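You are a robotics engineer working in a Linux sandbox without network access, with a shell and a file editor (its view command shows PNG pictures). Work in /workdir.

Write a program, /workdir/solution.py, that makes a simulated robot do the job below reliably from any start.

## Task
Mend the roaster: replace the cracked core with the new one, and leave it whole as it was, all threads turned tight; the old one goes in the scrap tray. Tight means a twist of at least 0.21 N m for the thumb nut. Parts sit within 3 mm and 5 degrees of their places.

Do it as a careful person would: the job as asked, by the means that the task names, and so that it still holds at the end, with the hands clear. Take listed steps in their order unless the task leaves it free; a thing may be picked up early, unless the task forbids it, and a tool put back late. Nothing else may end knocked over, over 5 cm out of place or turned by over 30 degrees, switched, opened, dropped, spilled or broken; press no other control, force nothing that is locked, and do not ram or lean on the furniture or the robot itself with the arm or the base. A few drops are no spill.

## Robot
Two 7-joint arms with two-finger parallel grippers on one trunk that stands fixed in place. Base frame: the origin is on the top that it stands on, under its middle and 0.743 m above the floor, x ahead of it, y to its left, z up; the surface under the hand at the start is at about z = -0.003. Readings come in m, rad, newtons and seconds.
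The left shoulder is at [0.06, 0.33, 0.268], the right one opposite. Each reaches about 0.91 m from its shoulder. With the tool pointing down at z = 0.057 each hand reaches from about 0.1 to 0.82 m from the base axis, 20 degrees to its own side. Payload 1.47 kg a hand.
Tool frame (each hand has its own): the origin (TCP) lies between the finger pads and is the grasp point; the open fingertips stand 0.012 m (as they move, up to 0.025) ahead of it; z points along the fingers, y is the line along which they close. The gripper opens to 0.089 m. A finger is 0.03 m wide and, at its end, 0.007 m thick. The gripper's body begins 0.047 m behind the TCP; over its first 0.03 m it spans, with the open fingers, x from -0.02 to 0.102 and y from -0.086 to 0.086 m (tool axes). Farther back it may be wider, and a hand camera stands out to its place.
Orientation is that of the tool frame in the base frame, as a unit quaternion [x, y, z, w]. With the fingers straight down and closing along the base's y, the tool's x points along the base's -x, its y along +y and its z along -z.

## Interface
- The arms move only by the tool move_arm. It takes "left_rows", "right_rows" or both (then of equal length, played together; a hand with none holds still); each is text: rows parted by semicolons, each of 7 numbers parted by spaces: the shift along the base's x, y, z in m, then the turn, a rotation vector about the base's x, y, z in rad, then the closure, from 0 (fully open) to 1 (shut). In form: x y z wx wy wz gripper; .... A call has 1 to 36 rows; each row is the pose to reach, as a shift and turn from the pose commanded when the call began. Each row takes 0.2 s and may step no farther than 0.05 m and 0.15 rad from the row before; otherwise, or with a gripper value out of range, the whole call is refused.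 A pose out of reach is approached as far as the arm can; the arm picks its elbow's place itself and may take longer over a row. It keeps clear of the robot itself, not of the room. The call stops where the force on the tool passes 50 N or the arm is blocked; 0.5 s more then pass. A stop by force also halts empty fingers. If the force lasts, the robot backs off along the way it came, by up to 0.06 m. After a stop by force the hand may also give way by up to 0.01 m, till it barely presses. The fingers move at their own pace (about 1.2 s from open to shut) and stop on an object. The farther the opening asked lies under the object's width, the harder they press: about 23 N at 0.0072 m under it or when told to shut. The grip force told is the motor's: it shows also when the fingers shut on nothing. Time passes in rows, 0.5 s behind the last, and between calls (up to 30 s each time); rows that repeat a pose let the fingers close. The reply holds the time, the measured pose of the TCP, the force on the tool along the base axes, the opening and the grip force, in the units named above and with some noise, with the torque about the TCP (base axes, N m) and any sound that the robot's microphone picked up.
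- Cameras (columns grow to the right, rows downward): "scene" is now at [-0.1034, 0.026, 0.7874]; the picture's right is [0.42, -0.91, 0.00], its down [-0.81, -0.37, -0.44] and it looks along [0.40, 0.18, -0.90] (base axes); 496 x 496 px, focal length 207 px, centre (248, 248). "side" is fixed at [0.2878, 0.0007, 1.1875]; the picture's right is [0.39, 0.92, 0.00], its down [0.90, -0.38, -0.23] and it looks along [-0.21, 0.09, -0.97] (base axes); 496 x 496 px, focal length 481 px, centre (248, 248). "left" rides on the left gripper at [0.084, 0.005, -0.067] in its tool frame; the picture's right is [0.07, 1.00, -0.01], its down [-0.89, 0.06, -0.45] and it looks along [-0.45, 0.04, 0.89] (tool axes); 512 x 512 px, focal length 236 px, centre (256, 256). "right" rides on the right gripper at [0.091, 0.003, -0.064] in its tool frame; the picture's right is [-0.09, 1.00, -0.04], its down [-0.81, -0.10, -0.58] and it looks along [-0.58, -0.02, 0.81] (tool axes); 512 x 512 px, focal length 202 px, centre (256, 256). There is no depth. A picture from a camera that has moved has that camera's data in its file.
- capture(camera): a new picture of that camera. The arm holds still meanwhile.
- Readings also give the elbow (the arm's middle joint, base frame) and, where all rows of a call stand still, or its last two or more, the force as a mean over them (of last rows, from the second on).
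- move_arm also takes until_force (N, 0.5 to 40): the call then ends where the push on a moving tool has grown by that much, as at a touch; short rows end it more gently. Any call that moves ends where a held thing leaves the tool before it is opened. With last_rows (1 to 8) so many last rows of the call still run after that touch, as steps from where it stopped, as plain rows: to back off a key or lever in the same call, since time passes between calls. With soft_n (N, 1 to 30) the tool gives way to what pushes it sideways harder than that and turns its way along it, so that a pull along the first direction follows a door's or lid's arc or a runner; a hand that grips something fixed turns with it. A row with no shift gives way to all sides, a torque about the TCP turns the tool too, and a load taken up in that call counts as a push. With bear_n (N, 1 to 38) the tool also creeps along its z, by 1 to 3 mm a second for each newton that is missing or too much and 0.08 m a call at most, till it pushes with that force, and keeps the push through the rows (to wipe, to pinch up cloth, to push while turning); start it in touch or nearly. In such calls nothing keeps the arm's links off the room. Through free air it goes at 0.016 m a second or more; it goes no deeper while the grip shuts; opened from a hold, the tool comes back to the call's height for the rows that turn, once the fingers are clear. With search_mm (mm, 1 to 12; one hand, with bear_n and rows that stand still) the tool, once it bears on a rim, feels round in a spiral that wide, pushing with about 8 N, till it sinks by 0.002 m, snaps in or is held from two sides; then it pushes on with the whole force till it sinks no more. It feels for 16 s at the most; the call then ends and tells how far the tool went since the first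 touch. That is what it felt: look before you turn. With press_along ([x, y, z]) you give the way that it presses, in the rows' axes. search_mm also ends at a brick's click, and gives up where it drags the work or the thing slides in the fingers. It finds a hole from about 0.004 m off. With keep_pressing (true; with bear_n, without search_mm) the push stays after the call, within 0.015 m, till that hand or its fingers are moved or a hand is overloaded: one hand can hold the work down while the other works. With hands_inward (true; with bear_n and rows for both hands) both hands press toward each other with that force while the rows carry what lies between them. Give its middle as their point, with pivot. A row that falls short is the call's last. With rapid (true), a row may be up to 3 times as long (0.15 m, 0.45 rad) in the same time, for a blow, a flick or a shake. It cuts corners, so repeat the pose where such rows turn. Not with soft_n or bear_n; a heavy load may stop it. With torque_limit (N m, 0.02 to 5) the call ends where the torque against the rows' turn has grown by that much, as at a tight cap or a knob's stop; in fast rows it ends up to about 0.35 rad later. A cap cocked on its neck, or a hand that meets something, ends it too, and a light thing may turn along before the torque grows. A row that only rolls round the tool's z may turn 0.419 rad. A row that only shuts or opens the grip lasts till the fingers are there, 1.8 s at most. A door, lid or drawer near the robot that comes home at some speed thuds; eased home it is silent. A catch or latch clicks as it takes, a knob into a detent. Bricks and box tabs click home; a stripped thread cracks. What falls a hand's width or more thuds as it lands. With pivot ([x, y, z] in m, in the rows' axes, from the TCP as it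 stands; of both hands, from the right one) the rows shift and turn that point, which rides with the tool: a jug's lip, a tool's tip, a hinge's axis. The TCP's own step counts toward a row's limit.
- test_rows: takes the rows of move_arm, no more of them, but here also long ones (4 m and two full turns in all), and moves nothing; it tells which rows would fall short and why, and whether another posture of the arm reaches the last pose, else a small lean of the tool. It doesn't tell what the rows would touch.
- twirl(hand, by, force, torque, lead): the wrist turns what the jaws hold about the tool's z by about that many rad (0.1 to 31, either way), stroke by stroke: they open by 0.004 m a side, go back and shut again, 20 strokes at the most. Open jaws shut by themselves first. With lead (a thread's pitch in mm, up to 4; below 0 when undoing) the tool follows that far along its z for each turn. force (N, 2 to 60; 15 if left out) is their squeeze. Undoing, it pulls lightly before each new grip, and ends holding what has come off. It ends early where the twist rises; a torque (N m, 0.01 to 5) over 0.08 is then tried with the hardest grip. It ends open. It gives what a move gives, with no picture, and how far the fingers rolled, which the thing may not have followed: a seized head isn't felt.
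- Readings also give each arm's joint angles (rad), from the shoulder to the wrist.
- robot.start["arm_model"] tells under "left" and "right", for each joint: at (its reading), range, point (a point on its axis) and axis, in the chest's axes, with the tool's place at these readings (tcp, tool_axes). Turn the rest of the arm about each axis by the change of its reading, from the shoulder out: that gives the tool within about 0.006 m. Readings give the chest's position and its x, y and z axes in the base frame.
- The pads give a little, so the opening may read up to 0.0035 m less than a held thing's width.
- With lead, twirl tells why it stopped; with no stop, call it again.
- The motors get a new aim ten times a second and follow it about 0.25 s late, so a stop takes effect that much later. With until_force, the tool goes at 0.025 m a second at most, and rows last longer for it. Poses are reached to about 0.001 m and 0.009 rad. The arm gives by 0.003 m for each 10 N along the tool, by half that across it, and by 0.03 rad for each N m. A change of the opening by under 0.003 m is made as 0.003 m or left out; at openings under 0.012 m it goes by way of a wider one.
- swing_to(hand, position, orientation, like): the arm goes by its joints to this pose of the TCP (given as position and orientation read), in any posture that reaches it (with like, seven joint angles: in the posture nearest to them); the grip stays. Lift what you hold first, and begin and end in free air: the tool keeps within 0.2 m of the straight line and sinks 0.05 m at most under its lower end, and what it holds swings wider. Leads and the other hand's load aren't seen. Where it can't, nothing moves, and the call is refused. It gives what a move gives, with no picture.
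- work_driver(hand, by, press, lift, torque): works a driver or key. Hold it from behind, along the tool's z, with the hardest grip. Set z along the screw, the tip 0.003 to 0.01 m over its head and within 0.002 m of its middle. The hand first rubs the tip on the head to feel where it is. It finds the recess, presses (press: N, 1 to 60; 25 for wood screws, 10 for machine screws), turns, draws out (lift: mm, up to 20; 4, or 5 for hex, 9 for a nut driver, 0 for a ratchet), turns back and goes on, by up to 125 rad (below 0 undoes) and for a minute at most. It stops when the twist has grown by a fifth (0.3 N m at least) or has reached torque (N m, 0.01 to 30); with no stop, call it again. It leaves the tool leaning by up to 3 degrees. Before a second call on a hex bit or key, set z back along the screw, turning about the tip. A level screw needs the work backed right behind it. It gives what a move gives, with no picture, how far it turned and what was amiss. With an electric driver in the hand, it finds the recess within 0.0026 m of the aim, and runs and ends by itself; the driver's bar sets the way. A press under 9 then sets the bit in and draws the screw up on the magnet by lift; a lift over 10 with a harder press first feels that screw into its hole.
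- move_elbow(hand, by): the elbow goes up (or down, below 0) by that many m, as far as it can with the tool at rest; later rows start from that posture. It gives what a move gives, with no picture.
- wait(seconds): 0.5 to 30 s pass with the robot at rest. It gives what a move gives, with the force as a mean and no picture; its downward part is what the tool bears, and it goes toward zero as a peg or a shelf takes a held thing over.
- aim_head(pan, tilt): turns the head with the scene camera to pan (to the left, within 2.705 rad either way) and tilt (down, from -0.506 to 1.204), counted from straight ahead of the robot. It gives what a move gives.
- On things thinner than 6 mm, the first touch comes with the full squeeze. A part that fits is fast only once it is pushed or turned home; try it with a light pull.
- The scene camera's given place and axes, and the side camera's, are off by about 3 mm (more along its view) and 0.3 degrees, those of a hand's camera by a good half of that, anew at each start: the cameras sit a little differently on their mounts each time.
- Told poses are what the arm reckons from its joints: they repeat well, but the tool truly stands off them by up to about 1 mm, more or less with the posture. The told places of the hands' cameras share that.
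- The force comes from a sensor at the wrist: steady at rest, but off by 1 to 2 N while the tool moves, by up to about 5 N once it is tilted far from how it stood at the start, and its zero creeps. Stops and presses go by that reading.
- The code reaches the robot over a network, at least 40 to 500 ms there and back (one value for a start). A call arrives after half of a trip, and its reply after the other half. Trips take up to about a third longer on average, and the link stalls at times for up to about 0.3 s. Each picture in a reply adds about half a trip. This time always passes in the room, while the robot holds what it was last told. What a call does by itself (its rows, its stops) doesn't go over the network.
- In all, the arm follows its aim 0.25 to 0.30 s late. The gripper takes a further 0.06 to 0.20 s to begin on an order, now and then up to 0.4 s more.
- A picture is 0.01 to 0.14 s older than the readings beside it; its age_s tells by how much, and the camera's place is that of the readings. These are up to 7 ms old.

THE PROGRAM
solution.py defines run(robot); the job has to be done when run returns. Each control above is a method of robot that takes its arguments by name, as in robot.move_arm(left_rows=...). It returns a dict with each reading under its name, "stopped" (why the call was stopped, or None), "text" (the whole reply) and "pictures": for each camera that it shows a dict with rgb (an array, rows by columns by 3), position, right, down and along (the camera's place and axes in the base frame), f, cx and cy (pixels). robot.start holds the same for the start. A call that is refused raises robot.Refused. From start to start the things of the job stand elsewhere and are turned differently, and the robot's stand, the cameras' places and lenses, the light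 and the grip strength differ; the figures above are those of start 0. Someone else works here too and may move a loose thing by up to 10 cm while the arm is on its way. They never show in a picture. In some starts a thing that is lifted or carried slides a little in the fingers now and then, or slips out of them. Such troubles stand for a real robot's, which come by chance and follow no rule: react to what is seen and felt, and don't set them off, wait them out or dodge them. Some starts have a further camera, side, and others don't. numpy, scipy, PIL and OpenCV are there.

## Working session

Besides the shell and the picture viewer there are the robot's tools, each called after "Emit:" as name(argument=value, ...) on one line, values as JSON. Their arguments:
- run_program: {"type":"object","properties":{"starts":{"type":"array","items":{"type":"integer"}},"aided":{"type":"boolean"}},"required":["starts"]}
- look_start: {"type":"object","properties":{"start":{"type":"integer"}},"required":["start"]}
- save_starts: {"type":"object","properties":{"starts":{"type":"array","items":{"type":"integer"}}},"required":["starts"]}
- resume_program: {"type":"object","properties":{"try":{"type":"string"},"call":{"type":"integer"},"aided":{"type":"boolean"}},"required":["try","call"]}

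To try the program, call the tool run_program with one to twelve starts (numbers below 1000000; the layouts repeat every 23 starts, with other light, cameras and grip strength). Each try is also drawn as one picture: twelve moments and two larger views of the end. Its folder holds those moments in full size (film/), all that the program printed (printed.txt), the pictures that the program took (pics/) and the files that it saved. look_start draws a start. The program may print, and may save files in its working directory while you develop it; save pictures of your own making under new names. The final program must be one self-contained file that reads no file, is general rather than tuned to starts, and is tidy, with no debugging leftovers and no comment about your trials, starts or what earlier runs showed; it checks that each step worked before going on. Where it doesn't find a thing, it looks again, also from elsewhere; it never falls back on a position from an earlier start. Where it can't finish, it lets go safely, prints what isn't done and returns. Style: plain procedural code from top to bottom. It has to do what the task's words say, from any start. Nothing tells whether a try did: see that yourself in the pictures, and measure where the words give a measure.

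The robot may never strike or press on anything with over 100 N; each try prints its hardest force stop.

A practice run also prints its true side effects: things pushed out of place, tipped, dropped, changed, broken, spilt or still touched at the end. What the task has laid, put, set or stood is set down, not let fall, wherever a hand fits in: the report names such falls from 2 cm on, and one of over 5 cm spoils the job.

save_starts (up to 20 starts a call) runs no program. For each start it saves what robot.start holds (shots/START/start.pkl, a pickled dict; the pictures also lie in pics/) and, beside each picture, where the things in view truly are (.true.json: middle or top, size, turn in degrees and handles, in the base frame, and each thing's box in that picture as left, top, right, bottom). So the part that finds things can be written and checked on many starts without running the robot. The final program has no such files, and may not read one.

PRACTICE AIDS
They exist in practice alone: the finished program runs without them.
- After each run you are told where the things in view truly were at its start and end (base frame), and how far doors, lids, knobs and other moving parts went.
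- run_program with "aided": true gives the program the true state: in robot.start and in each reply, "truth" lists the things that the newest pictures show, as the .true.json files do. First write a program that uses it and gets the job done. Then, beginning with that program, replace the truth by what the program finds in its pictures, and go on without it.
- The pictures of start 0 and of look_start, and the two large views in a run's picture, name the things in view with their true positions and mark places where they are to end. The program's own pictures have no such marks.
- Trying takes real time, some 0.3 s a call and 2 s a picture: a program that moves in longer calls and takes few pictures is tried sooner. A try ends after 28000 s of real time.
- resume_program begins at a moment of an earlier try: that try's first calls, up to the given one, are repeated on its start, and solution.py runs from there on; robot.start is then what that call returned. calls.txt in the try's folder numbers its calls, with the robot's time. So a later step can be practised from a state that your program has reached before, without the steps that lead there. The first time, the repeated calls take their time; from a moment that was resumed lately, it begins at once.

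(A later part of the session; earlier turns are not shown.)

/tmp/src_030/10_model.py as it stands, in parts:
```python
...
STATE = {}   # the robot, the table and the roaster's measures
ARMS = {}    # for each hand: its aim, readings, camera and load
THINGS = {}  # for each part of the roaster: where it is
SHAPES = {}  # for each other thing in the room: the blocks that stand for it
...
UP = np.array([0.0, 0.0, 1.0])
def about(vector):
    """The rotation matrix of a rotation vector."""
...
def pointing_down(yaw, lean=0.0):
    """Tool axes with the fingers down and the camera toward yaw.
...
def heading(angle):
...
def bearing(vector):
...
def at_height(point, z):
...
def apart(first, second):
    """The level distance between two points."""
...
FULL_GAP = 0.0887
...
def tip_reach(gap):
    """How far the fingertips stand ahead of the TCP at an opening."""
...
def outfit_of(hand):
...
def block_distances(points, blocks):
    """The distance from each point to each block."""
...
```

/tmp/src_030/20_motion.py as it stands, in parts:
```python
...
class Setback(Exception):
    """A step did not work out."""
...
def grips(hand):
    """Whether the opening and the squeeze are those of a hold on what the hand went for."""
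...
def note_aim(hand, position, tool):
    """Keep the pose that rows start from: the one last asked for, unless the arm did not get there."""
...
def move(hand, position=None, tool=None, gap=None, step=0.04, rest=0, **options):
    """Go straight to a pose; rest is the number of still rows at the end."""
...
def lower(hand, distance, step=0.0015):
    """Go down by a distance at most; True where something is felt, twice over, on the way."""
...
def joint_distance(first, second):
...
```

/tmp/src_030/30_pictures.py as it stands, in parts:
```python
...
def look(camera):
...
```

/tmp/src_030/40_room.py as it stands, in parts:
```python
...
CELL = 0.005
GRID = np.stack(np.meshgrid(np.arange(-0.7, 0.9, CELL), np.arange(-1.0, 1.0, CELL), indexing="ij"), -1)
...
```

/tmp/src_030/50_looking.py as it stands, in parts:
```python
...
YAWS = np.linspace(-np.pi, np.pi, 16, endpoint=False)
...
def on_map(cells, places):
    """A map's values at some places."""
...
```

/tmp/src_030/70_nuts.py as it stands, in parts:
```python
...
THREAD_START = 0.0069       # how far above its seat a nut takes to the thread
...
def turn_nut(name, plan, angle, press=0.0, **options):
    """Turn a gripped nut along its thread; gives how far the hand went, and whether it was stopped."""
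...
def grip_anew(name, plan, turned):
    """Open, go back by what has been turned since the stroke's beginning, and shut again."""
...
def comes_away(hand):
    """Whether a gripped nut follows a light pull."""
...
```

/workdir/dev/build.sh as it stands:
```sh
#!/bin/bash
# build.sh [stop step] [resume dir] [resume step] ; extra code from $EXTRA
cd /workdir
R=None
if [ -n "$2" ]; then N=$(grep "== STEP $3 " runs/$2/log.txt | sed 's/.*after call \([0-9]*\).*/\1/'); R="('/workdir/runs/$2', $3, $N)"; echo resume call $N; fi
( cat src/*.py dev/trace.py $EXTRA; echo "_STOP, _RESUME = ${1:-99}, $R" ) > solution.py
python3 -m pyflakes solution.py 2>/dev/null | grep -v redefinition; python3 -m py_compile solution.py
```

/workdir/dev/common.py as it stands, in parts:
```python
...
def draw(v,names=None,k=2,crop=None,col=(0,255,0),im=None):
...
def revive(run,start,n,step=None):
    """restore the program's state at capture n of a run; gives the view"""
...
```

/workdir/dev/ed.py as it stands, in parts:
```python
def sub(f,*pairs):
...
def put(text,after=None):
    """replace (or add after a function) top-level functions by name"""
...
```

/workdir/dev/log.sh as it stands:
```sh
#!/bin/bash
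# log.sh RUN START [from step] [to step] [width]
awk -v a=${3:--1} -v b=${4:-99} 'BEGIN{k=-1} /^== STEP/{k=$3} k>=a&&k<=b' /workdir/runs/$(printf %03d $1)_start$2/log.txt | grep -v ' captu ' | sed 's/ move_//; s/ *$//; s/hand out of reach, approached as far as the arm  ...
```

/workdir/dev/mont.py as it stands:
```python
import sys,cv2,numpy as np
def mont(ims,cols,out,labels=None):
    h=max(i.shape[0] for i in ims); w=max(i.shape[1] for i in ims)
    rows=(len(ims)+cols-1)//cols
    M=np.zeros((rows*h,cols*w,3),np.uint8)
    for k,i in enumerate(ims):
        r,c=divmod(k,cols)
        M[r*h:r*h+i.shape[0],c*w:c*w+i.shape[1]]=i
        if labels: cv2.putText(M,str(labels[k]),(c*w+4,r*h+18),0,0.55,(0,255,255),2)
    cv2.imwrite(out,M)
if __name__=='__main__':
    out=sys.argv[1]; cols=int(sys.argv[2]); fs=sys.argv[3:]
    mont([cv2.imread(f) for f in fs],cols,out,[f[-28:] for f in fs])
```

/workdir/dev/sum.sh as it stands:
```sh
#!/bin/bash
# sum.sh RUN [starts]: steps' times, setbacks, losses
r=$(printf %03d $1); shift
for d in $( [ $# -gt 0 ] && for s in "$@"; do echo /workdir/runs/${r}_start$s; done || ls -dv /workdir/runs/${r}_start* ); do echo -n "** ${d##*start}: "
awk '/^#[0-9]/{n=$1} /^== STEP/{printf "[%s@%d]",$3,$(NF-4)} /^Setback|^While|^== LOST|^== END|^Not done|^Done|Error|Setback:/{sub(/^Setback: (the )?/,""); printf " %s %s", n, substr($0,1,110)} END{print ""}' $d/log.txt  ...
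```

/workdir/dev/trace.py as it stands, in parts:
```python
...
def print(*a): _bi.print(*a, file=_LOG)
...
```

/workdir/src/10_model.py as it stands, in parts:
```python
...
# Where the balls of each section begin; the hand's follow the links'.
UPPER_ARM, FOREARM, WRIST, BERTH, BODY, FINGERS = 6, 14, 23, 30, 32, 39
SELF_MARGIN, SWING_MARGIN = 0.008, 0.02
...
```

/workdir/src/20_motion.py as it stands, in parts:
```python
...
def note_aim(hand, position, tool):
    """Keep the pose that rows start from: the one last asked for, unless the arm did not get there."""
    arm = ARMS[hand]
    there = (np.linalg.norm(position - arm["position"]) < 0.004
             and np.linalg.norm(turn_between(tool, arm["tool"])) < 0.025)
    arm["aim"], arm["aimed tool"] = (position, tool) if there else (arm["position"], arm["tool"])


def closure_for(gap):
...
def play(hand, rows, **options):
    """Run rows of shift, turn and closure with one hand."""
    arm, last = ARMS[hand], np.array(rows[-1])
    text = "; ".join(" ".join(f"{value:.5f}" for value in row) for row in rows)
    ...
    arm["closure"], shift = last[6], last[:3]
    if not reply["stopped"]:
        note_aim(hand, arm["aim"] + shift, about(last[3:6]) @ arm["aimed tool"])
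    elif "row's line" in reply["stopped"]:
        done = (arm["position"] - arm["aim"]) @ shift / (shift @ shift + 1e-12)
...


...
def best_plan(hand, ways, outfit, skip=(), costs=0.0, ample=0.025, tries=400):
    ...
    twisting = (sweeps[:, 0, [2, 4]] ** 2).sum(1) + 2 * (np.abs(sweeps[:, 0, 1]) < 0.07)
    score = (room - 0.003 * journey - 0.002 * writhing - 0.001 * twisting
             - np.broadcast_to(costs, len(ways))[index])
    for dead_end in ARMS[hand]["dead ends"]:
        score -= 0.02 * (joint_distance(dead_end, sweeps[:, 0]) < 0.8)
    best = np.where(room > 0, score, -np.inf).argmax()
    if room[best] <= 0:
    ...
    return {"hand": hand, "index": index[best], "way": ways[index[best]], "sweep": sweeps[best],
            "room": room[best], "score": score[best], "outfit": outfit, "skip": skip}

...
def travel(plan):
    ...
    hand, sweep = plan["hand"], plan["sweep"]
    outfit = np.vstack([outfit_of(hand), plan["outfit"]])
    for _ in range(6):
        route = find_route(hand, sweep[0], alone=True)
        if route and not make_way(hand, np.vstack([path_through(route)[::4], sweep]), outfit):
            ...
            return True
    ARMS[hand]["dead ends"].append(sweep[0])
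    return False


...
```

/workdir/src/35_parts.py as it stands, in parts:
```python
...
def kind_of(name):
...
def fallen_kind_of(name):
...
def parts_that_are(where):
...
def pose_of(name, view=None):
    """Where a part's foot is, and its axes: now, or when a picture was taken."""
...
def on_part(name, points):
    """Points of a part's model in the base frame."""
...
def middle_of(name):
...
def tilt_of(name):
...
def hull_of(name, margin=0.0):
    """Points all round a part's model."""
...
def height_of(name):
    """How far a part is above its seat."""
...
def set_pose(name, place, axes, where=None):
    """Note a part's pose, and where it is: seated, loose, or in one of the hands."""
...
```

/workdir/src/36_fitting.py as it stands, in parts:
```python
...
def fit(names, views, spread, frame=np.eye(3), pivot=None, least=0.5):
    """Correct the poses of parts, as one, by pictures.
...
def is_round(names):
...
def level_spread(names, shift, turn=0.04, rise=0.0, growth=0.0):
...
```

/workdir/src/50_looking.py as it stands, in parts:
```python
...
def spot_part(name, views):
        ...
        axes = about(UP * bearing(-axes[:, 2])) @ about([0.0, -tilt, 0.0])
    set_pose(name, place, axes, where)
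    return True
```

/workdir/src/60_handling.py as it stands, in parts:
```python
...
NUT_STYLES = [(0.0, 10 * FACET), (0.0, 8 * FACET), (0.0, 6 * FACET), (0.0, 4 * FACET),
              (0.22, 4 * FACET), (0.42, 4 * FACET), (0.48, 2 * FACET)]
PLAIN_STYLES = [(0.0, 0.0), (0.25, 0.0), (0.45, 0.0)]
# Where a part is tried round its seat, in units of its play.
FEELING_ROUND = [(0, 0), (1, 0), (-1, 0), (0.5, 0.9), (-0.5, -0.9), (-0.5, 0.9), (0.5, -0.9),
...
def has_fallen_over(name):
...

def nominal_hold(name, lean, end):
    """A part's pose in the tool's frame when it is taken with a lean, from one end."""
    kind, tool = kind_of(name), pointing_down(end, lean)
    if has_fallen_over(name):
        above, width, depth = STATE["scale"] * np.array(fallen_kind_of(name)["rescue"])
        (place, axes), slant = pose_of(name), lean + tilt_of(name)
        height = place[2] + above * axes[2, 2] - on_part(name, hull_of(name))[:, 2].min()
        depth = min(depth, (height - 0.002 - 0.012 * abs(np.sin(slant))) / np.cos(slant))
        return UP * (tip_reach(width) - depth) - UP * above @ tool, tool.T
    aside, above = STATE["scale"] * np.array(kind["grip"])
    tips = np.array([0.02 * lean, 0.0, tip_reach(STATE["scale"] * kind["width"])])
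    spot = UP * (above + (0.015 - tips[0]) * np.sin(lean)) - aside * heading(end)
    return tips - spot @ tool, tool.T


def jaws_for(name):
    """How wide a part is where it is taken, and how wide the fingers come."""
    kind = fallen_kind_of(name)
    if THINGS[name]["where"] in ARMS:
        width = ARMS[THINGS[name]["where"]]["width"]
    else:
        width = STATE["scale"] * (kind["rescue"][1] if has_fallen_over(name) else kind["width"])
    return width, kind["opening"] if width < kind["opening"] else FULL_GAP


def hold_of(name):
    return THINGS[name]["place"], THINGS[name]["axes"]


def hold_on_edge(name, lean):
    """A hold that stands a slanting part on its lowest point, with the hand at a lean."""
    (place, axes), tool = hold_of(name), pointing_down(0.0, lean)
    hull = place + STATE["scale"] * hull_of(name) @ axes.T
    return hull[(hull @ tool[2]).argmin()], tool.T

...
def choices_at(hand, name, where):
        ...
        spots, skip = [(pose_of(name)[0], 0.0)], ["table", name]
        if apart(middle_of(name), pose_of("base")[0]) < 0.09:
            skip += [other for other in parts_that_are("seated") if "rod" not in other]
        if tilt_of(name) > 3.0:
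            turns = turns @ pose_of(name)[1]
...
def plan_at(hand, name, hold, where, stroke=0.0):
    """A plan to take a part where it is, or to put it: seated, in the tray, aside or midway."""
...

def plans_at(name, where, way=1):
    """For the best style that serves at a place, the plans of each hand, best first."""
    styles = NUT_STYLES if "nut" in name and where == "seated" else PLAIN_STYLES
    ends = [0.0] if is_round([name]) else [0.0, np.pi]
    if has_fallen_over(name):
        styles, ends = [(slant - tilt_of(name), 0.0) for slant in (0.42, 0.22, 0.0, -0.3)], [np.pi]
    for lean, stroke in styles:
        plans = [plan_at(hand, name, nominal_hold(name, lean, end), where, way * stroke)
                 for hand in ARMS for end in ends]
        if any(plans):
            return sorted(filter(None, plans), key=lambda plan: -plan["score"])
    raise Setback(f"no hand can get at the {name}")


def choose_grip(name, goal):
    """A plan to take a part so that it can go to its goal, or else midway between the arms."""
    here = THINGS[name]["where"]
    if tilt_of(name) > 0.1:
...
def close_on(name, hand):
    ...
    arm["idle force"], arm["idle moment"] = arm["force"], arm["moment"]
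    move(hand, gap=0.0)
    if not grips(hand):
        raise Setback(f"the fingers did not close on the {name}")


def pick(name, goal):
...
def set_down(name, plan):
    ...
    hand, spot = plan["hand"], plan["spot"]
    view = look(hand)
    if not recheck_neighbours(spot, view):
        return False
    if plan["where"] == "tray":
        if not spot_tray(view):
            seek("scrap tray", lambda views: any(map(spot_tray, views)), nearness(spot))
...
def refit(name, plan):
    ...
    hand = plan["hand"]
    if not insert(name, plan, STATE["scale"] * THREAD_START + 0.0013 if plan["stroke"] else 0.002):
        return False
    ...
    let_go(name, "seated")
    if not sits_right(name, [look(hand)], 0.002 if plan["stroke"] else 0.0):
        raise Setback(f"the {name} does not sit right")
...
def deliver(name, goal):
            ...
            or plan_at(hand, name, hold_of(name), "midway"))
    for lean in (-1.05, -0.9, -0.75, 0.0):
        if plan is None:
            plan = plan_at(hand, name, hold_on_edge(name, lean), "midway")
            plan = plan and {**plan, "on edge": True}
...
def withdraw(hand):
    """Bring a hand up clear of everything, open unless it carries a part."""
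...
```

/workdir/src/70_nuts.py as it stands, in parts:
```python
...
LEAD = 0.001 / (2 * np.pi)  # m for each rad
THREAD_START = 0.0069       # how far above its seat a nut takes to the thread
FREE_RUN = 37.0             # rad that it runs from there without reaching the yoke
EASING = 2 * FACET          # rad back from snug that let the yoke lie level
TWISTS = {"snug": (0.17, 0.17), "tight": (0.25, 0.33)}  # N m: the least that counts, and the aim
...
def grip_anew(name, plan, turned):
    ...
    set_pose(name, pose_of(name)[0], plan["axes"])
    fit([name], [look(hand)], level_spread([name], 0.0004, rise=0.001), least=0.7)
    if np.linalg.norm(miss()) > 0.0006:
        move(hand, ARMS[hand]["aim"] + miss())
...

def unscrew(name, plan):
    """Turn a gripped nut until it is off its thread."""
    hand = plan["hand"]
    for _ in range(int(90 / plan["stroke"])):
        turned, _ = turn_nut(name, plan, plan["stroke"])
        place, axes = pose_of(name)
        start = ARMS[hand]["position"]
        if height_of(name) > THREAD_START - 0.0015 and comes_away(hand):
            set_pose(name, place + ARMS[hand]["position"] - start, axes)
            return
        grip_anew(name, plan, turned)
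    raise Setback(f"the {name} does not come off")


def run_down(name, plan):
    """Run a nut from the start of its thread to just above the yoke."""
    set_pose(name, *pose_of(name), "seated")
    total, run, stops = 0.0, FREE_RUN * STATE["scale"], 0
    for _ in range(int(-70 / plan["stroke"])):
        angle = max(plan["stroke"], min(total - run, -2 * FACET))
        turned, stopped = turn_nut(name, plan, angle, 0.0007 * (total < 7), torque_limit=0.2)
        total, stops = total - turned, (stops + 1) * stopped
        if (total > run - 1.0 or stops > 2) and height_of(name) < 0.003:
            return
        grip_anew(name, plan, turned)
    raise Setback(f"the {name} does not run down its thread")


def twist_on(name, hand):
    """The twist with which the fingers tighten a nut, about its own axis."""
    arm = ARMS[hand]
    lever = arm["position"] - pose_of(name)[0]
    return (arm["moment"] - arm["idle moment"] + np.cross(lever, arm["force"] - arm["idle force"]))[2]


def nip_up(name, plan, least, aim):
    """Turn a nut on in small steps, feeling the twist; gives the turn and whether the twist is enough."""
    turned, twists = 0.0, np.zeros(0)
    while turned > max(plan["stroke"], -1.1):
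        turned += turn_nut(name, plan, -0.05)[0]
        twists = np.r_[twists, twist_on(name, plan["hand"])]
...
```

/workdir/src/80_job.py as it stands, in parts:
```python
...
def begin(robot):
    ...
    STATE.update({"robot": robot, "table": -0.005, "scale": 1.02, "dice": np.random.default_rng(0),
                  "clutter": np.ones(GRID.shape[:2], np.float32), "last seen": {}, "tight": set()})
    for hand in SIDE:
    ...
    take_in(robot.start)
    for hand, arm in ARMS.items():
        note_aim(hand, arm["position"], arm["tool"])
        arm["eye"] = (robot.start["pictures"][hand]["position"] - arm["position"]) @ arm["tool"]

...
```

```bash
cd /workdir && cat dev/views.py; python3 dev/views.py 3 33:5:24 33:5:50 33:5:71 33:5:76 33:5:85 33:5:100
```

```text
# views.py COLS run:start:call ...
exec(open('/workdir/dev/common.py').read())
cols=int(sys.argv[1]); ims=[];lab=[]
for a in sys.argv[2:]:
    r,s,n=map(int,a.split(':')); v=revive(r,s,n); im=draw(v,k=2)
    ims.append(cv2.resize(im,(min(1560//cols,780),)*2,interpolation=cv2.INTER_AREA)); lab.append(a)
mont(ims,cols,'/workdir/pics/m.png',lab)Traceback (most recent call last):
  File "/workdir/dev/views.py", line 5, in <module>
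    r,s,n=map(int,a.split(':')); v=revive(r,s,n); im=draw(v,k=2)
                                   ~~~~~~^^^^^^^
  File "<string>", line 88, in revive
  File "<string>", line 15, in load
FileNotFoundError: [Errno 2] No such file or directory: '/workdir/runs/033_start5/c024.pkl'
```

```bash
cd /workdir && dev/log.sh 33 5 0 0 200 | awk 'NR>=93' | head -24 | cut -c1-150; python3 dev/views.py 3 33:5:71 33:5:98 33:5:100 33:5:105 33:5:107 33:2:66 2>&1 | tail -1; ls runs/033_start5/c1[01]* runs/033_start2/c06*
```

```text
#97 184.0 swing l [0.1534,-0.1657,0.2433] y1.96 F[-0.2,-0.2,0.] Mz0.0 g0.0887/0 q[0.39,0.21,1.07,1.87,-0.2,1.18,-2.79] dq0.01
#99 185.9 l [0.0978,-0.1893,0.2433] y1.96 F[-0.1,-0.2,0.2] Mz0.0 g0.0887/0
   find first nut True [0.1283,-0.1912,0.1578] err[0.3,-0.2,-0.2] tilt 1/0.0
   fit first nut loose 0.71 d[0.,-0.1,-0.1] err[0.4,-0.3,-0.4] tilt 1/0.0
   fallen first nut None  err[0.4,-0.3,-0.4] tilt 1/0.0
#101 191.5 r cpu4.0 [-0.0899,-0.2332,0.3627] y2.68 F[0.1,0.2,0.] Mz0.0 g0.0377/0
  plan right loose room 0.010 lean 0.00 stroke 0.0 [0.128,-0.191,0.158]
#102 193.6 swing l [0.4634,-0.1105,0.347] y2.66 F[-0.2,-0.1,0.] Mz0.0 g0.0887/0 q[0.4,0.57,0.74,1.03,-0.37,1.66,-2.61] dq0.04
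#103 195.6 swing r [0.1285,-0.1914,0.2756] y1.18 F[0.,0.6,0.2] Mz0.0 g0.0377/0 q[2.09,-1.43,-0.42,2.67,-0.44,1.86,0.72] dq0.05
   fit first nut loose 0.82 d[-0.9,0.,-0.1] err[-0.5,-0.3,-0.4] tilt 1/0.0
#105 197.3 r [0.1275,-0.1908,0.2114] y1.18 F[0.2,0.,0.] Mz0.0 g0.0377/0
   fit first nut loose 0.78 d[0.3,-0.1,0.2] err[-0.3,-0.4,-0.2] tilt 1/0.0
#107 198.9 r [0.1275,-0.191,0.2117] y1.18 F[0.1,0.3,0.2] Mz0.0 g0.0377/0
#108 200.4 r [0.1273,-0.1917,0.2067] y1.18 F[0.,-0.4,1.2] Mz0.02 g0.0377/0 until=3.0 TOUCH
#109 201.6 r [0.1274,-0.1917,0.2067] y1.18 F[0.3,0.1,0.7] Mz0.01 g0.0377/0 until=3.0 TOUCH
Setback: the fingers met something above the first nut.
#110 203.6 r [0.1273,-0.1917,0.2366] y1.18 F[0.,0.3,0.] Mz0.0 g0.0377/0 until=9.0
  plan right loose room 0.009 lean 0.00 stroke 0.0 [0.128,-0.191,0.158]
#111 205.0 swing r [0.1276,-0.1915,0.2759] y1.18 F[-0.1,0.2,0.1] Mz-0.01 g0.0377/0 q[2.09,-1.43,-0.42,2.67,-0.43,1.86,0.71] dq0.01
   fit first nut loose 0.83 d[0.3,0.3,0.] err[-0.,-0.1,-0.2] tilt 1/0.0
#113 206.8 r [0.128,-0.1908,0.2115] y1.18 F[-0.1,0.1,0.3] Mz0.0 g0.0377/0
   fit first nut loose 0.79 d[0.,0.,0.4] err[-0.,-0.1,0.2] tilt 1/0.0
#115 208.4 r [0.128,-0.1909,0.2119] y1.18 F[0.1,0.3,0.3] Mz0.0 g0.0377/0
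#116 209.9 r [0.1279,-0.1909,0.2069] y1.18 F[-0.1,-0.4,0.9] Mz0.02 g0.0377/0 until=3.0 TOUCH
FileNotFoundError: [Errno 2] No such file or directory: '/workdir/runs/033_start5/c105.pkl'
runs/033_start2/c062.pkl
runs/033_start2/c064.pkl
runs/033_start2/c066.pkl
runs/033_start2/c068.pkl
runs/033_start5/c100.pkl
runs/033_start5/c104.pkl
runs/033_start5/c106.pkl
runs/033_start5/c112.pkl
runs/033_start5/c114.pkl
```

```bash
cd /workdir && dev/log.sh 33 2 0 0 200 | tail -32 | head -24 | cut -c1-150; cat > /tmp/a.py <<'E'
exec(open('/workdir/dev/common.py').read())
ims=[draw(revive(33,2,n),k=1) for n in (62,66)]
c=STATE['clutter']; im=np.dstack([STATE['bare']*120,STATE['seen']*80,(c<0)*255]).astype(np.uint8)
for p in ([.345,-.166],[.179,-.144],[.413,-.057],[0,0]):
    i=((np.array(p)-GRID[0,0])/CELL).astype(int); cv2.circle(im,(int(i[1]),int(i[0])),2,(255,255,255),-1)
im=im[::-1,::-1][20:220,110:310]; ims.append(cv2.resize(im,(512,512),interpolation=cv2.INTER_NEAREST))
print(on_map(c,np.array([[.345,-.166,0]])))
cv2.imwrite('/workdir/pics/m.png',np.hstack(ims))
E
python3 /tmp/a.py
```

```text
#51 102.0 r [0.1951,-0.2125,0.1932] y-1.98 F[-0.3,-0.4,-0.1] Mz0.01 g0.034/0
   fit first nut seated 0.87 d[-0.,0.,-0.] err[0.2,0.7,-0.8] tilt 0/0.0
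#53 103.9 r [0.1953,-0.2127,0.1933] y-1.98 F[0.7,-0.7,-0.] Mz0.0 g0.0251/27
#54 107.3 r [0.1956,-0.2122,0.194] y-3.02 F[-0.3,0.2,-0.1] Mz-0.01 g0.0251/28
#55 108.8 r [0.1953,-0.2121,0.1964] y-3.03 F[-0.2,0.,-0.3] Mz0.0 g0.0251/28
#56 110.6 r [0.1951,-0.2124,0.2113] y-3.03 F[-0.3,-0.2,-0.9] Mz0.0 g0.0251/28 err[0.7,0.6,-0.6]t0/0.0 until=9.0
#57 112.1 r [0.195,-0.2128,0.2564] y-3.03 F[-0.1,-0.2,-0.4] Mz0.0 g0.0251/28 err[0.6,0.2,-0.5]t0/0.0
  plan right aside room 0.025 lean 0.00 stroke -5.2 [0.34,-0.31,-0.004]
#58 117.5 swing r [0.3396,-0.3095,0.1932] y-1.58 F[-0.1,-0.1,-0.3] Mz0.02 g0.0248/28 q[1.11,-1.03,-0.86,2.65,-0.73,1.38,2.33] dq0.09 err[-0.2,0.2,-0.7
#59 118.8 swing r [0.3402,-0.3101,0.1133] y-1.59 F[0.,0.2,-0.2] Mz0.0 g0.0248/0 q[1.16,-0.98,-1.11,2.77,-0.94,1.18,2.39] dq0.09 err[0.2,0.5,-0.6]t0/0.
Setback: the first nut has left the right hand.
== LOST first nut [0.34,-0.31,0.085] [([0.163, -0.076, 0.168], 0), ([0.34, -0.311, 0.093], 0)]
#60 120.6 r [0.3401,-0.3099,0.1134] y-1.59 F[0.,0.1,0.1] Mz0.0 g0.0383/0
  plan right None room 0.025
#61 122.8 swing r [0.3349,-0.2439,0.2708] y-2.35 F[0.3,0.,0.] Mz0.01 g0.0383/0 q[0.47,-0.67,-0.13,2.49,-0.09,1.31,2.75] dq0.00
#63 124.8 r [0.406,-0.3153,0.2699] y-2.35 F[0.,0.1,0.] Mz-0.01 g0.0383/0
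  plan right None room 0.004
#65 127.5 swing r [0.3109,-0.1548,0.1805] y-2.36 F[0.1,-0.2,-0.2] Mz0.0 g0.0383/0 q[0.54,-0.52,0.07,2.66,0.03,1.,2.94] dq0.04
#67 129.2 r [0.3545,-0.1983,0.181] y-2.36 F[0.2,-0.2,0.] Mz0.0 g0.0383/0
   find first nut True [0.3441,-0.1661,-0.0041] err[-0.9,-0.1,2.9] tilt 17/0.0
   fit first nut loose 0.90 d[-0.2,-0.2,0.8] err[-1.1,-0.3,3.6] tilt 17/0.0
Setback: no hand can get at the first nut.
Setback: no hand can get at the first nut.
Setback: no hand can get at the first nut.
[0.0059]
```

View /workdir/pics/m.png

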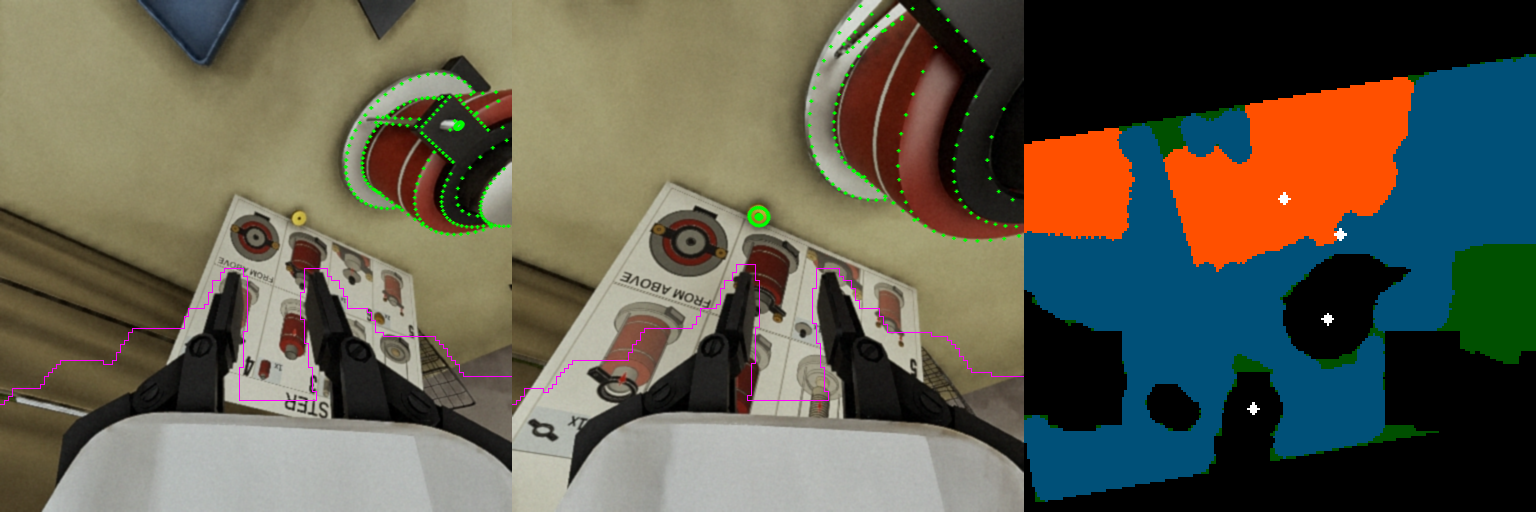

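```bash
cd /workdir && cat > /tmp/e.py <<'E'
exec(open('/workdir/dev/ed.py').read())
sub('10','6, 14, 23, 30, 32, 39','6, 14, 23, 30, 38, 45')
put('''
def finger_balls(gap):
    """Balls round both sides of the gripper, from its body to the corners of the fingertips."""
    y, z = gap / 2, tip_reach(gap)
    side = np.array([[0, 0.024, -0.088, 0.034], [0, y / 2 + 0.043, -0.07, 0.022],
                     [0, y + 0.002, z - 0.03, 0.015], [0, y + 0.02, z - 0.06, 0.018],
                     [0.009, y + 0.003, z - 0.006, 0.006], [-0.009, y + 0.003, z - 0.006, 0.006]])
    return np.c_[side, side * [1, -1, 1, 1]].reshape(-1, 4)


def hand_balls(hand, gap):
    """Balls (x, y, z, radius) round the hand, in tool axes.

    The first eight are the berth that the robot keeps from itself, which is
    that of open fingers; then come the camera and the body, and last the fingers.
    """
    camera = ARMS[hand]["eye"] + [0.004, 0.0, -0.008]
    return np.vstack([[0, 0, -0.09, 0.066], [*camera, 0.035], finger_balls(FULL_GAP)[6:] + [0, 0, 0, 0.005],
                      [*camera, 0.02], [0.065, 0, -0.095, 0.016], [0, 0, -0.128, 0.042], finger_balls(gap)])


def obstacles(skip=()):
    """The blocks in the room, but for those that skip holds or names."""
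    standing = {name: thing["blocks"] for name, thing in THINGS.items() if thing["where"] not in ARMS}
    return [b for name, blocks in {**SHAPES, **standing}.items() if name not in skip
            for b in blocks if b not in skip]
''','tip_reach')
sub('20','''        note_aim(hand, arm["aim"] + shift, about(last[3:6]) @ arm["aimed tool"])
''','''        there = note_aim(hand, arm["aim"] + shift, about(last[3:6]) @ arm["aimed tool"])
        if not there and "out of reach" in reply["text"]:
            raise Setback(f"the {hand} arm falls short")
''',
'''else (arm["position"], arm["tool"])
''','''else (arm["position"], arm["tool"])
    return there
''',
'''    score = (room - 0.003 * journey - 0.002 * writhing - 0.001 * twisting
             - np.broadcast_to(costs, len(ways))[index])
    for dead_end in ARMS[hand]["dead ends"]:
        score -= 0.02 * (joint_distance(dead_end, sweeps[:, 0]) < 0.8)
''','''    failures = (joint_distance(np.reshape(ARMS[hand]["dead ends"], (-1, 1, 7)), sweeps[:, 0]) < 0.8).sum(0)
    score = (room - 0.003 * journey - 0.002 * writhing - 0.001 * twisting - 0.02 * failures
             - np.broadcast_to(costs, len(ways))[index])
''',
'''"room": room[best], "score": score[best], "outfit": outfit, "skip": skip}''',
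'''"room": room[best], "score": score[best], "failures": failures[best],
            "outfit": outfit, "skip": skip}''',
'''    outfit = np.vstack([outfit_of(hand), plan["outfit"]])
''','''    outfit = np.vstack([outfit_of(hand), plan["outfit"]])
    STATE["plan"] = plan
''',
'''    ARMS[hand]["dead ends"].append(sweep[0])
    return False
''','''    give_up_plan()
    return False


def give_up_plan():
    """Note that the latest plan has failed, so that another is chosen next."""
    plan = STATE.pop("plan", None)
    if plan:
        ARMS[plan["hand"]]["dead ends"].append(plan["sweep"][0])
''')
sub('80','''            for hand, arm in ARMS.items():
                withdraw(hand)
''','''            give_up_plan()
            for hand, arm in ARMS.items():
                withdraw(hand)
''','"last seen": {}, "tight": set()})','''"last seen": {}, "threads": {},
                  "tight": set()})''')
sub('60','''# Where a part is tried''','''# For a nut that lies close by something: the lean, and where along the fingertips it is held.
CORNER_STYLES = [(0.0, -0.01), (0.25, -0.01), (0.0, 0.01), (0.4, -0.007)]
# Where a part is tried''',
'''        if apart(middle_of(name), pose_of("base")[0]) < 0.09:
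            skip += [other for other in parts_that_are("seated") if "rod" not in other]
''','''        skip += [b for b in obstacles() if b[-1] < bottom_of(name) + 0.004
                 or block_distances(middle_of(name), [b]) < 0]
''',
'''    move(hand, gap=0.0)
    if not grips(hand):
''','''    move(hand, gap=0.0)
    if "nut" in name and has_fallen_over(name):
        arm["width"] = np.clip(arm["gap"], 0.014, arm["width"])
    if not grips(hand):
''',
'''    for lean in (-1.05, -0.9, -0.75, 0.0):
        if plan is None:
''','''    axis = hold_of(name)[1][:, 2]
    for lean in sorted((-1.05, -0.9, -0.75, 0.0),
                       key=lambda lean: 0.1 * abs(lean) - pointing_down(0.0, lean)[2] @ axis):
        if plan is None:
''')
put('''
def bottom_of(name):
    return on_part(name, hull_of(name))[:, 2].min()
''','hull_of')
put('''
def nominal_hold(name, lean, end):
    """A part's pose in the tool's frame when it is taken with a lean, from one end."""
    kind, tool = kind_of(name), pointing_down(end, lean)
    aside, above = STATE["scale"] * np.array(kind["grip"])
    tips = np.array([0.02 * lean, 0.0, tip_reach(STATE["scale"] * kind["width"])])
    spot = UP * (above + (0.015 - tips[0]) * np.sin(lean)) - aside * heading(end)
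    return tips - spot @ tool, tool.T


def rescue_hold(name, lean, turn=0.0, along=0.0):
    """The same for a part that lies anyhow, with the hand's lean counted from the vertical."""
    above, width, depth = STATE["scale"] * np.array(fallen_kind_of(name)["rescue"])
    place, axes = pose_of(name)
    tool = pointing_down(bearing(axes[:, 1]) + np.pi / 2 + turn, lean)
    spot = place + (0.65 if along else 1.0) * above * axes[:, 2]
    dip = 0.012 * abs(np.sin(lean)) - along * np.sin(lean)
    depth = min(depth, (spot[2] - bottom_of(name) - 0.002 - dip) / np.cos(lean))
    return [along, 0.0, tip_reach(width) - depth] + (place - spot) @ tool, tool.T @ axes


def styles_for(name, where):
    """The ways to take a part at a place, best first: for each its holds and its stroke."""
    ends = [0.0] if is_round([name]) and tilt_of(name) < 0.1 else [0.0, np.pi]
    if has_fallen_over(name):
        styles = [([rescue_hold(name, lean)], 0.0) for lean in (0.42, 0.22, 0.0, -0.3)]
    else:
        styles = [([nominal_hold(name, lean, end) for end in ends], stroke)
                  for lean, stroke in (NUT_STYLES if "nut" in name and where == "seated" else PLAIN_STYLES)]
    if "nut" in name and where == "loose":
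        styles += [([rescue_hold(name, lean, turn, along) for turn in YAWS[::2]], 0.0)
                   for lean, along in CORNER_STYLES]
    return styles
''','nominal_hold')
put('''
def plans_at(name, where, way=1):
    """For the first style that has room at a place, or else the roomiest, each hand's plans, best first."""
    options = []
    for holds, stroke in styles_for(name, where):
        plans = [plan for hand in ARMS for hold in holds
                 if (plan := plan_at(hand, name, hold, where, way * stroke))]
        if plans:
            ease = np.array([min(plan["room"], 0.007) - 0.006 * plan["failures"] for plan in plans])
            plans = [plan for plan, own in zip(plans, ease) if own > ease.max() - 0.002]
            options.append((ease.max() - 0.0004 * len(options), plans))
            if ease.max() >= 0.007:
                break
    if not options:
        raise Setback(f"no hand can get at the {name}")
    return sorted(max(options, key=lambda option: option[0])[1], key=lambda plan: -plan["score"])
''')
sub('50','''    set_pose(name, place, axes, where)
    return True''','''    set_pose(name, place, axes, where)
    overlap = 0.7 * kind_of(name)["width"] - on_map(STATE["clutter"], place[None])[0]
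    STATE["clutter"] += max(overlap, 0.0) * np.exp(-(apart(GRID.T, place).T / 0.1) ** 2)
    return True''')
sub('70','''THREAD_START = 0.0069       # how far above its seat a nut takes to the thread
FREE_RUN = 37.0             # rad that it runs from there without reaching the yoke
''','''THREAD_START = 0.0066       # about how far above its seat a nut takes to the thread
''','''    fit([name], [look(hand)], level_spread([name], 0.0004, rise=0.001), least=0.7)
''','''    view = look(hand)
    if (fit([name], [view], level_spread([name], 0.0006, rise=0.0003), least=0.75) < 0.75
            and fit([name], [view], level_spread([name], 0.002, rise=0.001), least=0.6) < 0.45):
        raise Setback(f"the {name} is no longer between the fingers")
''')
put('''
def unscrew(name, plan):
    """Turn a gripped nut until it is off its thread, and note how far it turned while still on it."""
    hand, total = plan["hand"], 0.0
    for _ in range(int(90 / plan["stroke"])):
        turned, _ = turn_nut(name, plan, plan["stroke"])
        place, axes = pose_of(name)
        start = ARMS[hand]["position"]
        if height_of(name) > THREAD_START - 0.0016 and comes_away(hand):
            set_pose(name, place + ARMS[hand]["position"] - start, axes)
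            STATE["threads"].setdefault(name, total)
            return
        total += turned
        grip_anew(name, plan, turned)
    raise Setback(f"the {name} does not come off")


def start_thread(name, plan):
    """Press a nut on its rod and turn it until a light pull no longer lifts it; gives the turn."""
    hand, total = plan["hand"], 0.0
    height = pose_of(name)[0][2]
    for _ in range(int(-22 / plan["stroke"])):
        turned, _ = turn_nut(name, plan, plan["stroke"], 0.0007, torque_limit=0.2)
        total -= turned
        if total > 4 and comes_away(hand):
            lower(hand, 0.005)
            set_pose(name, at_height(pose_of(name)[0], height), pose_of(name)[1])
            total = 0.0
        grip_anew(name, plan, turned)
        if total > 4:
            return total
    raise Setback(f"the {name} does not take to its thread")


def run_down(name, plan):
    """Run a nut from the start of its thread to just above the yoke."""
    set_pose(name, *pose_of(name), "seated")
    left = np.clip(STATE["threads"][name] - 4, 28, 37) - start_thread(name, plan)
    stops = 0
    while left > 1 and stops < 3:
        turned, stopped = turn_nut(name, plan, max(plan["stroke"], -left), torque_limit=0.2)
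        left, stops = left + turned, (stops + 1) * stopped
        grip_anew(name, plan, turned)
''','unscrew')
sub('60','0.002 if plan["stroke"] else 0.0):','0.003 if plan["stroke"] else 0.0):','STATE["scale"] * THREAD_START + 0.0013 if','THREAD_START + 0.002 if')
E
python3 /tmp/e.py; dev/build.sh; cat > dev/t_reach.py <<'E'
exec(open('/workdir/dev/common.py').read())
import os
for s in map(int,sys.argv[1:]):
    d=sorted(f for f in glob.glob(f'/workdir/runs/*_start{s}/step00.pkl'))
    if not d: print(s,'none'); continue
    revive(int(d[-1].split('/')[-2][:3]),s,0,0); [a.setdefault('dead ends',[]) for a in ARMS.values()]; o=f'{s}:'
    for n in ('first nut','second nut'):
        t=time.time()
        try: p=plans_at(n,'seated')[0]; o+=f"  {p['hand'][0]} room {p['room']*1000:.0f} lean {np.arccos(min(1,-p['hold'][1][2,2])):.2f} stroke {p['stroke']:.1f} ({time.time()-t:.0f}s)"
        except Setback: o+='  NONE'
    print(o,flush=True)
E
python3 dev/t_reach.py $(seq 0 22)
```

```text
0:  l room 9 lean 0.00 stroke 2.1 (1s)  r room 25 lean 0.00 stroke 5.2 (0s)
1 none
2:  r room 13 lean 0.00 stroke 5.2 (0s)  l room 25 lean 0.00 stroke 5.2 (0s)
3:  l room 25 lean 0.00 stroke 5.2 (0s)  l room 25 lean 0.00 stroke 5.2 (0s)
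4:  l room 15 lean 0.00 stroke 5.2 (0s)  l room 25 lean 0.00 stroke 5.2 (0s)
5:  r room 11 lean 0.22 stroke 2.1 (1s)  r room 19 lean 0.00 stroke 5.2 (0s)
6:  r room 25 lean 0.00 stroke 5.2 (0s)  l room 10 lean 0.00 stroke 5.2 (0s)
7:  l room 24 lean 0.00 stroke 5.2 (0s)  l room 25 lean 0.00 stroke 5.2 (0s)
8:  l room 9 lean 0.00 stroke 4.2 (0s)  r room 25 lean 0.00 stroke 5.2 (0s)
9:  r room 18 lean 0.00 stroke 4.2 (0s)  l room 25 lean 0.00 stroke 5.2 (0s)
10:  r room 19 lean 0.00 stroke 5.2 (0s)  l room 18 lean 0.00 stroke 5.2 (0s)
11:  r room 14 lean 0.00 stroke 5.2 (0s)  l room 25 lean 0.00 stroke 5.2 (0s)
12:  l room 25 lean 0.00 stroke 5.2 (0s)  l room 25 lean 0.00 stroke 5.2 (0s)
13:  l room 25 lean 0.00 stroke 5.2 (0s)  r room 9 lean 0.42 stroke 2.1 (1s)
14:  l room 25 lean 0.00 stroke 5.2 (0s)  l room 25 lean 0.00 stroke 5.2 (0s)
15:  r room 15 lean 0.00 stroke 4.2 (0s)  r room 25 lean 0.00 stroke 5.2 (0s)
16:  r room 25 lean 0.00 stroke 3.1 (1s)  r room 25 lean 0.00 stroke 5.2 (0s)
17:  l room 24 lean 0.00 stroke 5.2 (0s)  l room 4 lean 0.48 stroke 1.0 (1s)
18:  l room 25 lean 0.00 stroke 5.2 (0s)  r room 25 lean 0.00 stroke 5.2 (0s)
19:  l room 23 lean 0.00 stroke 5.2 (0s)  r room 10 lean 0.00 stroke 5.2 (0s)
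20:  r room 25 lean 0.00 stroke 5.2 (0s)  l room 16 lean 0.00 stroke 4.2 (1s)
21:  r room 16 lean 0.00 stroke 5.2 (0s)  l room 1 lean 0.48 stroke 1.0 (1s)
22:  l room 25 lean 0.00 stroke 5.2 (0s)  l room 24 lean 0.00 stroke 5.2 (0s)
```

```bash
cd /workdir && cat > /tmp/e.py <<'E'
exec(open('/workdir/dev/ed.py').read())
sub('10','[6:] + [0, 0, 0, 0.005]','[6:] + [0, 0, 0, 0.002]')
sub('60','min(plan["room"], 0.007)','min(plan["room"], 0.008)','>= 0.007:','>= 0.008:')
E
python3 /tmp/e.py; ls -d runs/*_start1; ls runs/02*_start1/; cut -c1-140 runs/02*_start1/log.txt | grep -v "swing\|plan" | head -50
```

```text
runs/013_start1
runs/015_start1
runs/018_start1
runs/022_start1
c002.pkl
c006.pkl
c008.pkl
c009.pkl
c011.pkl
c013.pkl
calls.txt
film
film.png
log.txt
pics
printed.txt
solution.py
#1 1.6 aim_h r [0.3272,-0.3301,0.3576] y3.14 F[0.1,-0.1,0.] Mz0.0 g0.0888/0 pan=0.0 tilt=1.2  
#2 1.6 captu s   
   find base True [0.0323,0.1686,-0.0051] true [0.039, 0.17] 88.0 z2.9
   find new core False  
   find new core False  
#6 13.8 captu r   
#7 15.4 move_ r [-0.0384,0.1691,0.2701] y0.78 F[0.,-0.3,-0.1] Mz-0.01 g0.0888/0   
#8 15.4 captu r   
   fit base+ seated 0.74 d[1.6,1.5,-2.] true [0.039, 0.17] 88.0 z0.9
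   fit base+ seated 0.76 d[-0.,-0.,-0.3] true [0.039, 0.17] 88.0 z0.6
#9 15.4 captu s   
   find new core False  
   find new core False  
   find new core False  
#11 19.5 captu r   
#12 21.1 move_ r [-0.0356,0.198,0.2701] y0.39 F[-0.1,0.5,0.2] Mz-0.01 g0.0888/0   
#13 21.1 captu r   
   find new core False  
   find new core False  
== CRASH Traceback (most recent call last):
  File "solution.py", line 2084, in run
    else: _plain_run(robot)
          ~~~~~~~~~~^^^^^^^
  File "solution.py", line 1998, in run
    survey(robot)
    ~~~~~~^^^^^^^
  File "solution.py", line 1401, in survey
    seek("new core" if "tray" in STATE else "scrap tray", take_stock, (1.05 - STATE["seen"]) * near)
    ~~~~^^^^^^^^^^^^^^^^^^^^^^^^^^^^^^^^^^^^^^^^^^^^^^^^^^^^^^^^^^^^^^^^^^^^^^^^^^^^^^^^^^^^^^^^^^^^
  File "solution.py", line 1337, in seek
    views = look_over(target, 0.27)
  File "solution.py", line 1324, in look_over
    ~~~~~~^^^^^^
  File "solution.py", line 2069, in travel
  File "solution.py", line 575, in travel
    raise Setback(f"the {hand} arm finds no clear route")
<run_path>.Setback: the right arm finds no clear route
```

```bash
cd /workdir && dev/build.sh
```

```text
(no output)
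```

Emit:
run_program(starts=[1,2,5,13], aided=true)

```text
start 1: the program ran to its end; ended at 266 s after 147 calls; force stops 0; side effects: none; picture: runs/035_start1/film.png
truly, at the start (base frame, m): roaster base middle [0.039, 0.17, 0.079], turned 88.0 degrees; new core middle [0.091, -0.233, 0.051], turned 100.0 degrees; roaster jacket middle [0.034, 0.17, 0.097], turned 88.0 degrees; clamp yoke middle [0.034, 0.17, 0.149], turned 88.0 degrees; roaster lid middle [0.034, 0.17, 0.184], turned 88.0 degrees; thumb nut middle [0.032, 0.101, 0.162], turned 88.0 degrees; thumb nut middle [0.036, 0.239, 0.162], turned 88.0 degrees; scrap tray top [0.032, 0.492, -0.003], turned 96.0 degrees
truly, at the end (base frame, m): roaster base middle [0.039, 0.17, 0.079], turned 88.0 degrees; new core middle [0.091, -0.233, 0.051], turned 100.0 degrees; roaster jacket middle [0.034, 0.17, 0.097], turned 88.0 degrees; clamp yoke middle [0.034, 0.17, 0.149], turned 88.0 degrees; roaster lid middle [0.034, 0.17, 0.184], turned 88.0 degrees; thumb nut middle [0.145, 0.049, 0.0], turned 180.0 degrees; thumb nut middle [0.036, 0.239, 0.162], turned 88.0 degrees; scrap tray top [0.032, 0.492, -0.003], turned 96.0 degrees; leaflet middle [-0.229, 0.099, 0.129], turned 100.0 degrees

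start 2: the program ran to its end; ended at 1023 s after 627 calls; force stops 0; side effects: none; picture: runs/035_start2/film.png
truly, at the start (base frame, m): roaster base middle [0.173, -0.145, 0.084], turned -78.0 degrees; new core middle [-0.011, 0.139, 0.056], turned -69.0 degrees; roaster jacket middle [0.179, -0.144, 0.103], turned -78.0 degrees; clamp yoke middle [0.179, -0.144, 0.155], turned -78.0 degrees; roaster lid middle [0.179, -0.144, 0.19], turned -78.0 degrees; thumb nut middle [0.164, -0.075, 0.168], turned -78.0 degrees; thumb nut middle [0.194, -0.212, 0.168], turned -78.0 degrees; scrap tray top [0.215, -0.467, 0.001], turned -89.0 degrees; leaflet middle [0.413, -0.057, 0.119], turned -71.0 degrees
truly, at the end (base frame, m): roaster base middle [0.173, -0.146, 0.084], turned -78.0 degrees; new core middle [0.179, -0.145, 0.084], turned 26.0 degrees; roaster jacket middle [0.179, -0.145, 0.103], turned -147.0 degrees; clamp yoke middle [0.179, -0.145, 0.155], turned -79.0 degrees; roaster lid middle [0.178, -0.143, 0.19], turned -11.0 degrees; thumb nut middle [0.165, -0.076, 0.168], turned -123.0 degrees; thumb nut middle [0.193, -0.213, 0.168], turned 37.0 degrees; cracked core middle [0.218, -0.475, 0.06], turned -32.0 degrees; scrap tray top [0.215, -0.467, 0.001], turned -89.0 degrees; scrap tray middle [0.215, -0.467, 0.013], turned -89.0 degrees

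start 5: the program ran to its end; ended at 1167 s after 665 calls; force stops 0; side effects: none; picture: runs/035_start5/film.png
truly, at the start (base frame, m): roaster base middle [0.113, -0.139, 0.081], turned -86.0 degrees; new core middle [0.167, 0.149, 0.054], turned -41.0 degrees; roaster jacket middle [0.118, -0.139, 0.1], turned -86.0 degrees; clamp yoke middle [0.118, -0.139, 0.153], turned -86.0 degrees; roaster lid middle [0.118, -0.139, 0.187], turned -86.0 degrees; thumb nut middle [0.113, -0.069, 0.165], turned -86.0 degrees; thumb nut middle [0.123, -0.208, 0.165], turned -86.0 degrees; scrap tray top [0.252, -0.493, -0.001], turned -80.0 degrees; leaflet middle [0.515, -0.052, 0.129], turned -79.0 degrees
truly, at the end (base frame, m): roaster base middle [0.114, -0.139, 0.081], turned -87.0 degrees; new core middle [0.12, -0.14, 0.082], turned -21.0 degrees; roaster jacket middle [0.12, -0.139, 0.1], turned -132.0 degrees; clamp yoke middle [0.12, -0.14, 0.152], turned -87.0 degrees; roaster lid middle [0.12, -0.14, 0.187], turned -110.0 degrees; thumb nut middle [0.116, -0.069, 0.165], turned -48.0 degrees; thumb nut middle [0.123, -0.209, 0.165], turned 149.0 degrees; cracked core middle [0.253, -0.491, 0.058], turned -157.0 degrees; scrap tray top [0.252, -0.493, -0.001], turned -80.0 degrees; scrap tray middle [0.252, -0.493, 0.01], turned -80.0 degrees; wire basket middle [0.425, 0.365, 0.058], turned -78.0 degrees

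start 13: the program ran to its end; ended at 1283 s after 716 calls; force stops 0; side effects: none; picture: runs/035_start13/film.png
truly, at the start (base frame, m): roaster base middle [0.172, -0.162, 0.091], turned -107.0 degrees; new core middle [0.004, 0.176, 0.06], turned -44.0 degrees; roaster jacket middle [0.178, -0.164, 0.112], turned -107.0 degrees; clamp yoke middle [0.178, -0.164, 0.17], turned -107.0 degrees; roaster lid middle [0.178, -0.164, 0.209], turned -107.0 degrees; thumb nut middle [0.2, -0.09, 0.184], turned -107.0 degrees; thumb nut middle [0.156, -0.238, 0.184], turned -107.0 degrees; scrap tray top [0.126, -0.533, -0.001], turned -89.0 degrees; leaflet middle [0.444, -0.108, 0.123], turned -101.0 degrees; scrap tray middle [0.126, -0.533, 0.009], turned -89.0 degrees
truly, at the end (base frame, m): roaster base middle [0.172, -0.162, 0.091], turned -106.0 degrees; new core middle [0.178, -0.163, 0.092], turned -38.0 degrees; roaster jacket middle [0.178, -0.163, 0.112], turned -101.0 degrees; clamp yoke middle [0.178, -0.163, 0.17], turned -106.0 degrees; roaster lid middle [0.177, -0.163, 0.209], turned -103.0 degrees; thumb nut middle [0.2, -0.089, 0.184], turned 32.0 degrees; thumb nut middle [0.157, -0.238, 0.184], turned -84.0 degrees; cracked core middle [0.142, -0.535, 0.064], turned 89.0 degrees; scrap tray top [0.126, -0.533, -0.001], turned -89.0 degrees; scrap tray middle [0.126, -0.533, 0.009], turned -89.0 degrees; leaflet middle [0.444, -0.108, 0.123], turned -101.0 degrees
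```

```bash
cd /workdir; dev/sum.sh 35
```

```text
** 1: [0@111][1@245] #140 swing_to was refused: it found no way there; nothing moved. #140 swing_to was refused: it found no way there; nothing moved. #140 right arm finds no clear route to the second nut. #140 right arm finds no clear route to the second nut. #140 swing_to was refused: it found no way there; nothing moved. #140 right arm finds no clear route to the second nut. #140 swing_to was refused: it found no way there; nothing moved. #140 swing_to was refused: it found no way there; nothing moved. #142 Not done: take the second nut off; take the lid off; take the yoke off; take the jacket off; put the cracked c #142 == END t 265.6
** 2: [0@13][1@130][2@248][3@281][4@315][5@366][6@399][7@446][8@491][9@530][10@577][11@688][12@799][13@860][14@927][15@977] #627 Done: the roaster is mended. #627 == END t 1022.8
** 5: [0@13][1@246][2@344][3@377][4@420][5@461][6@500][7@545][8@587][9@625][10@655][11@862][12@956][13@1015][14@1087][15@1131] #665 Done: the roaster is mended. #665 == END t 1166.7
** 13: [0@19][1@131][2@372][3@409][4@447][5@486][6@522][7@583][8@631][9@669][10@704][11@832][12@1052][13@1135][14@1176][15@1222] #716 Done: the roaster is mended. #716 == END t 1282.9
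```

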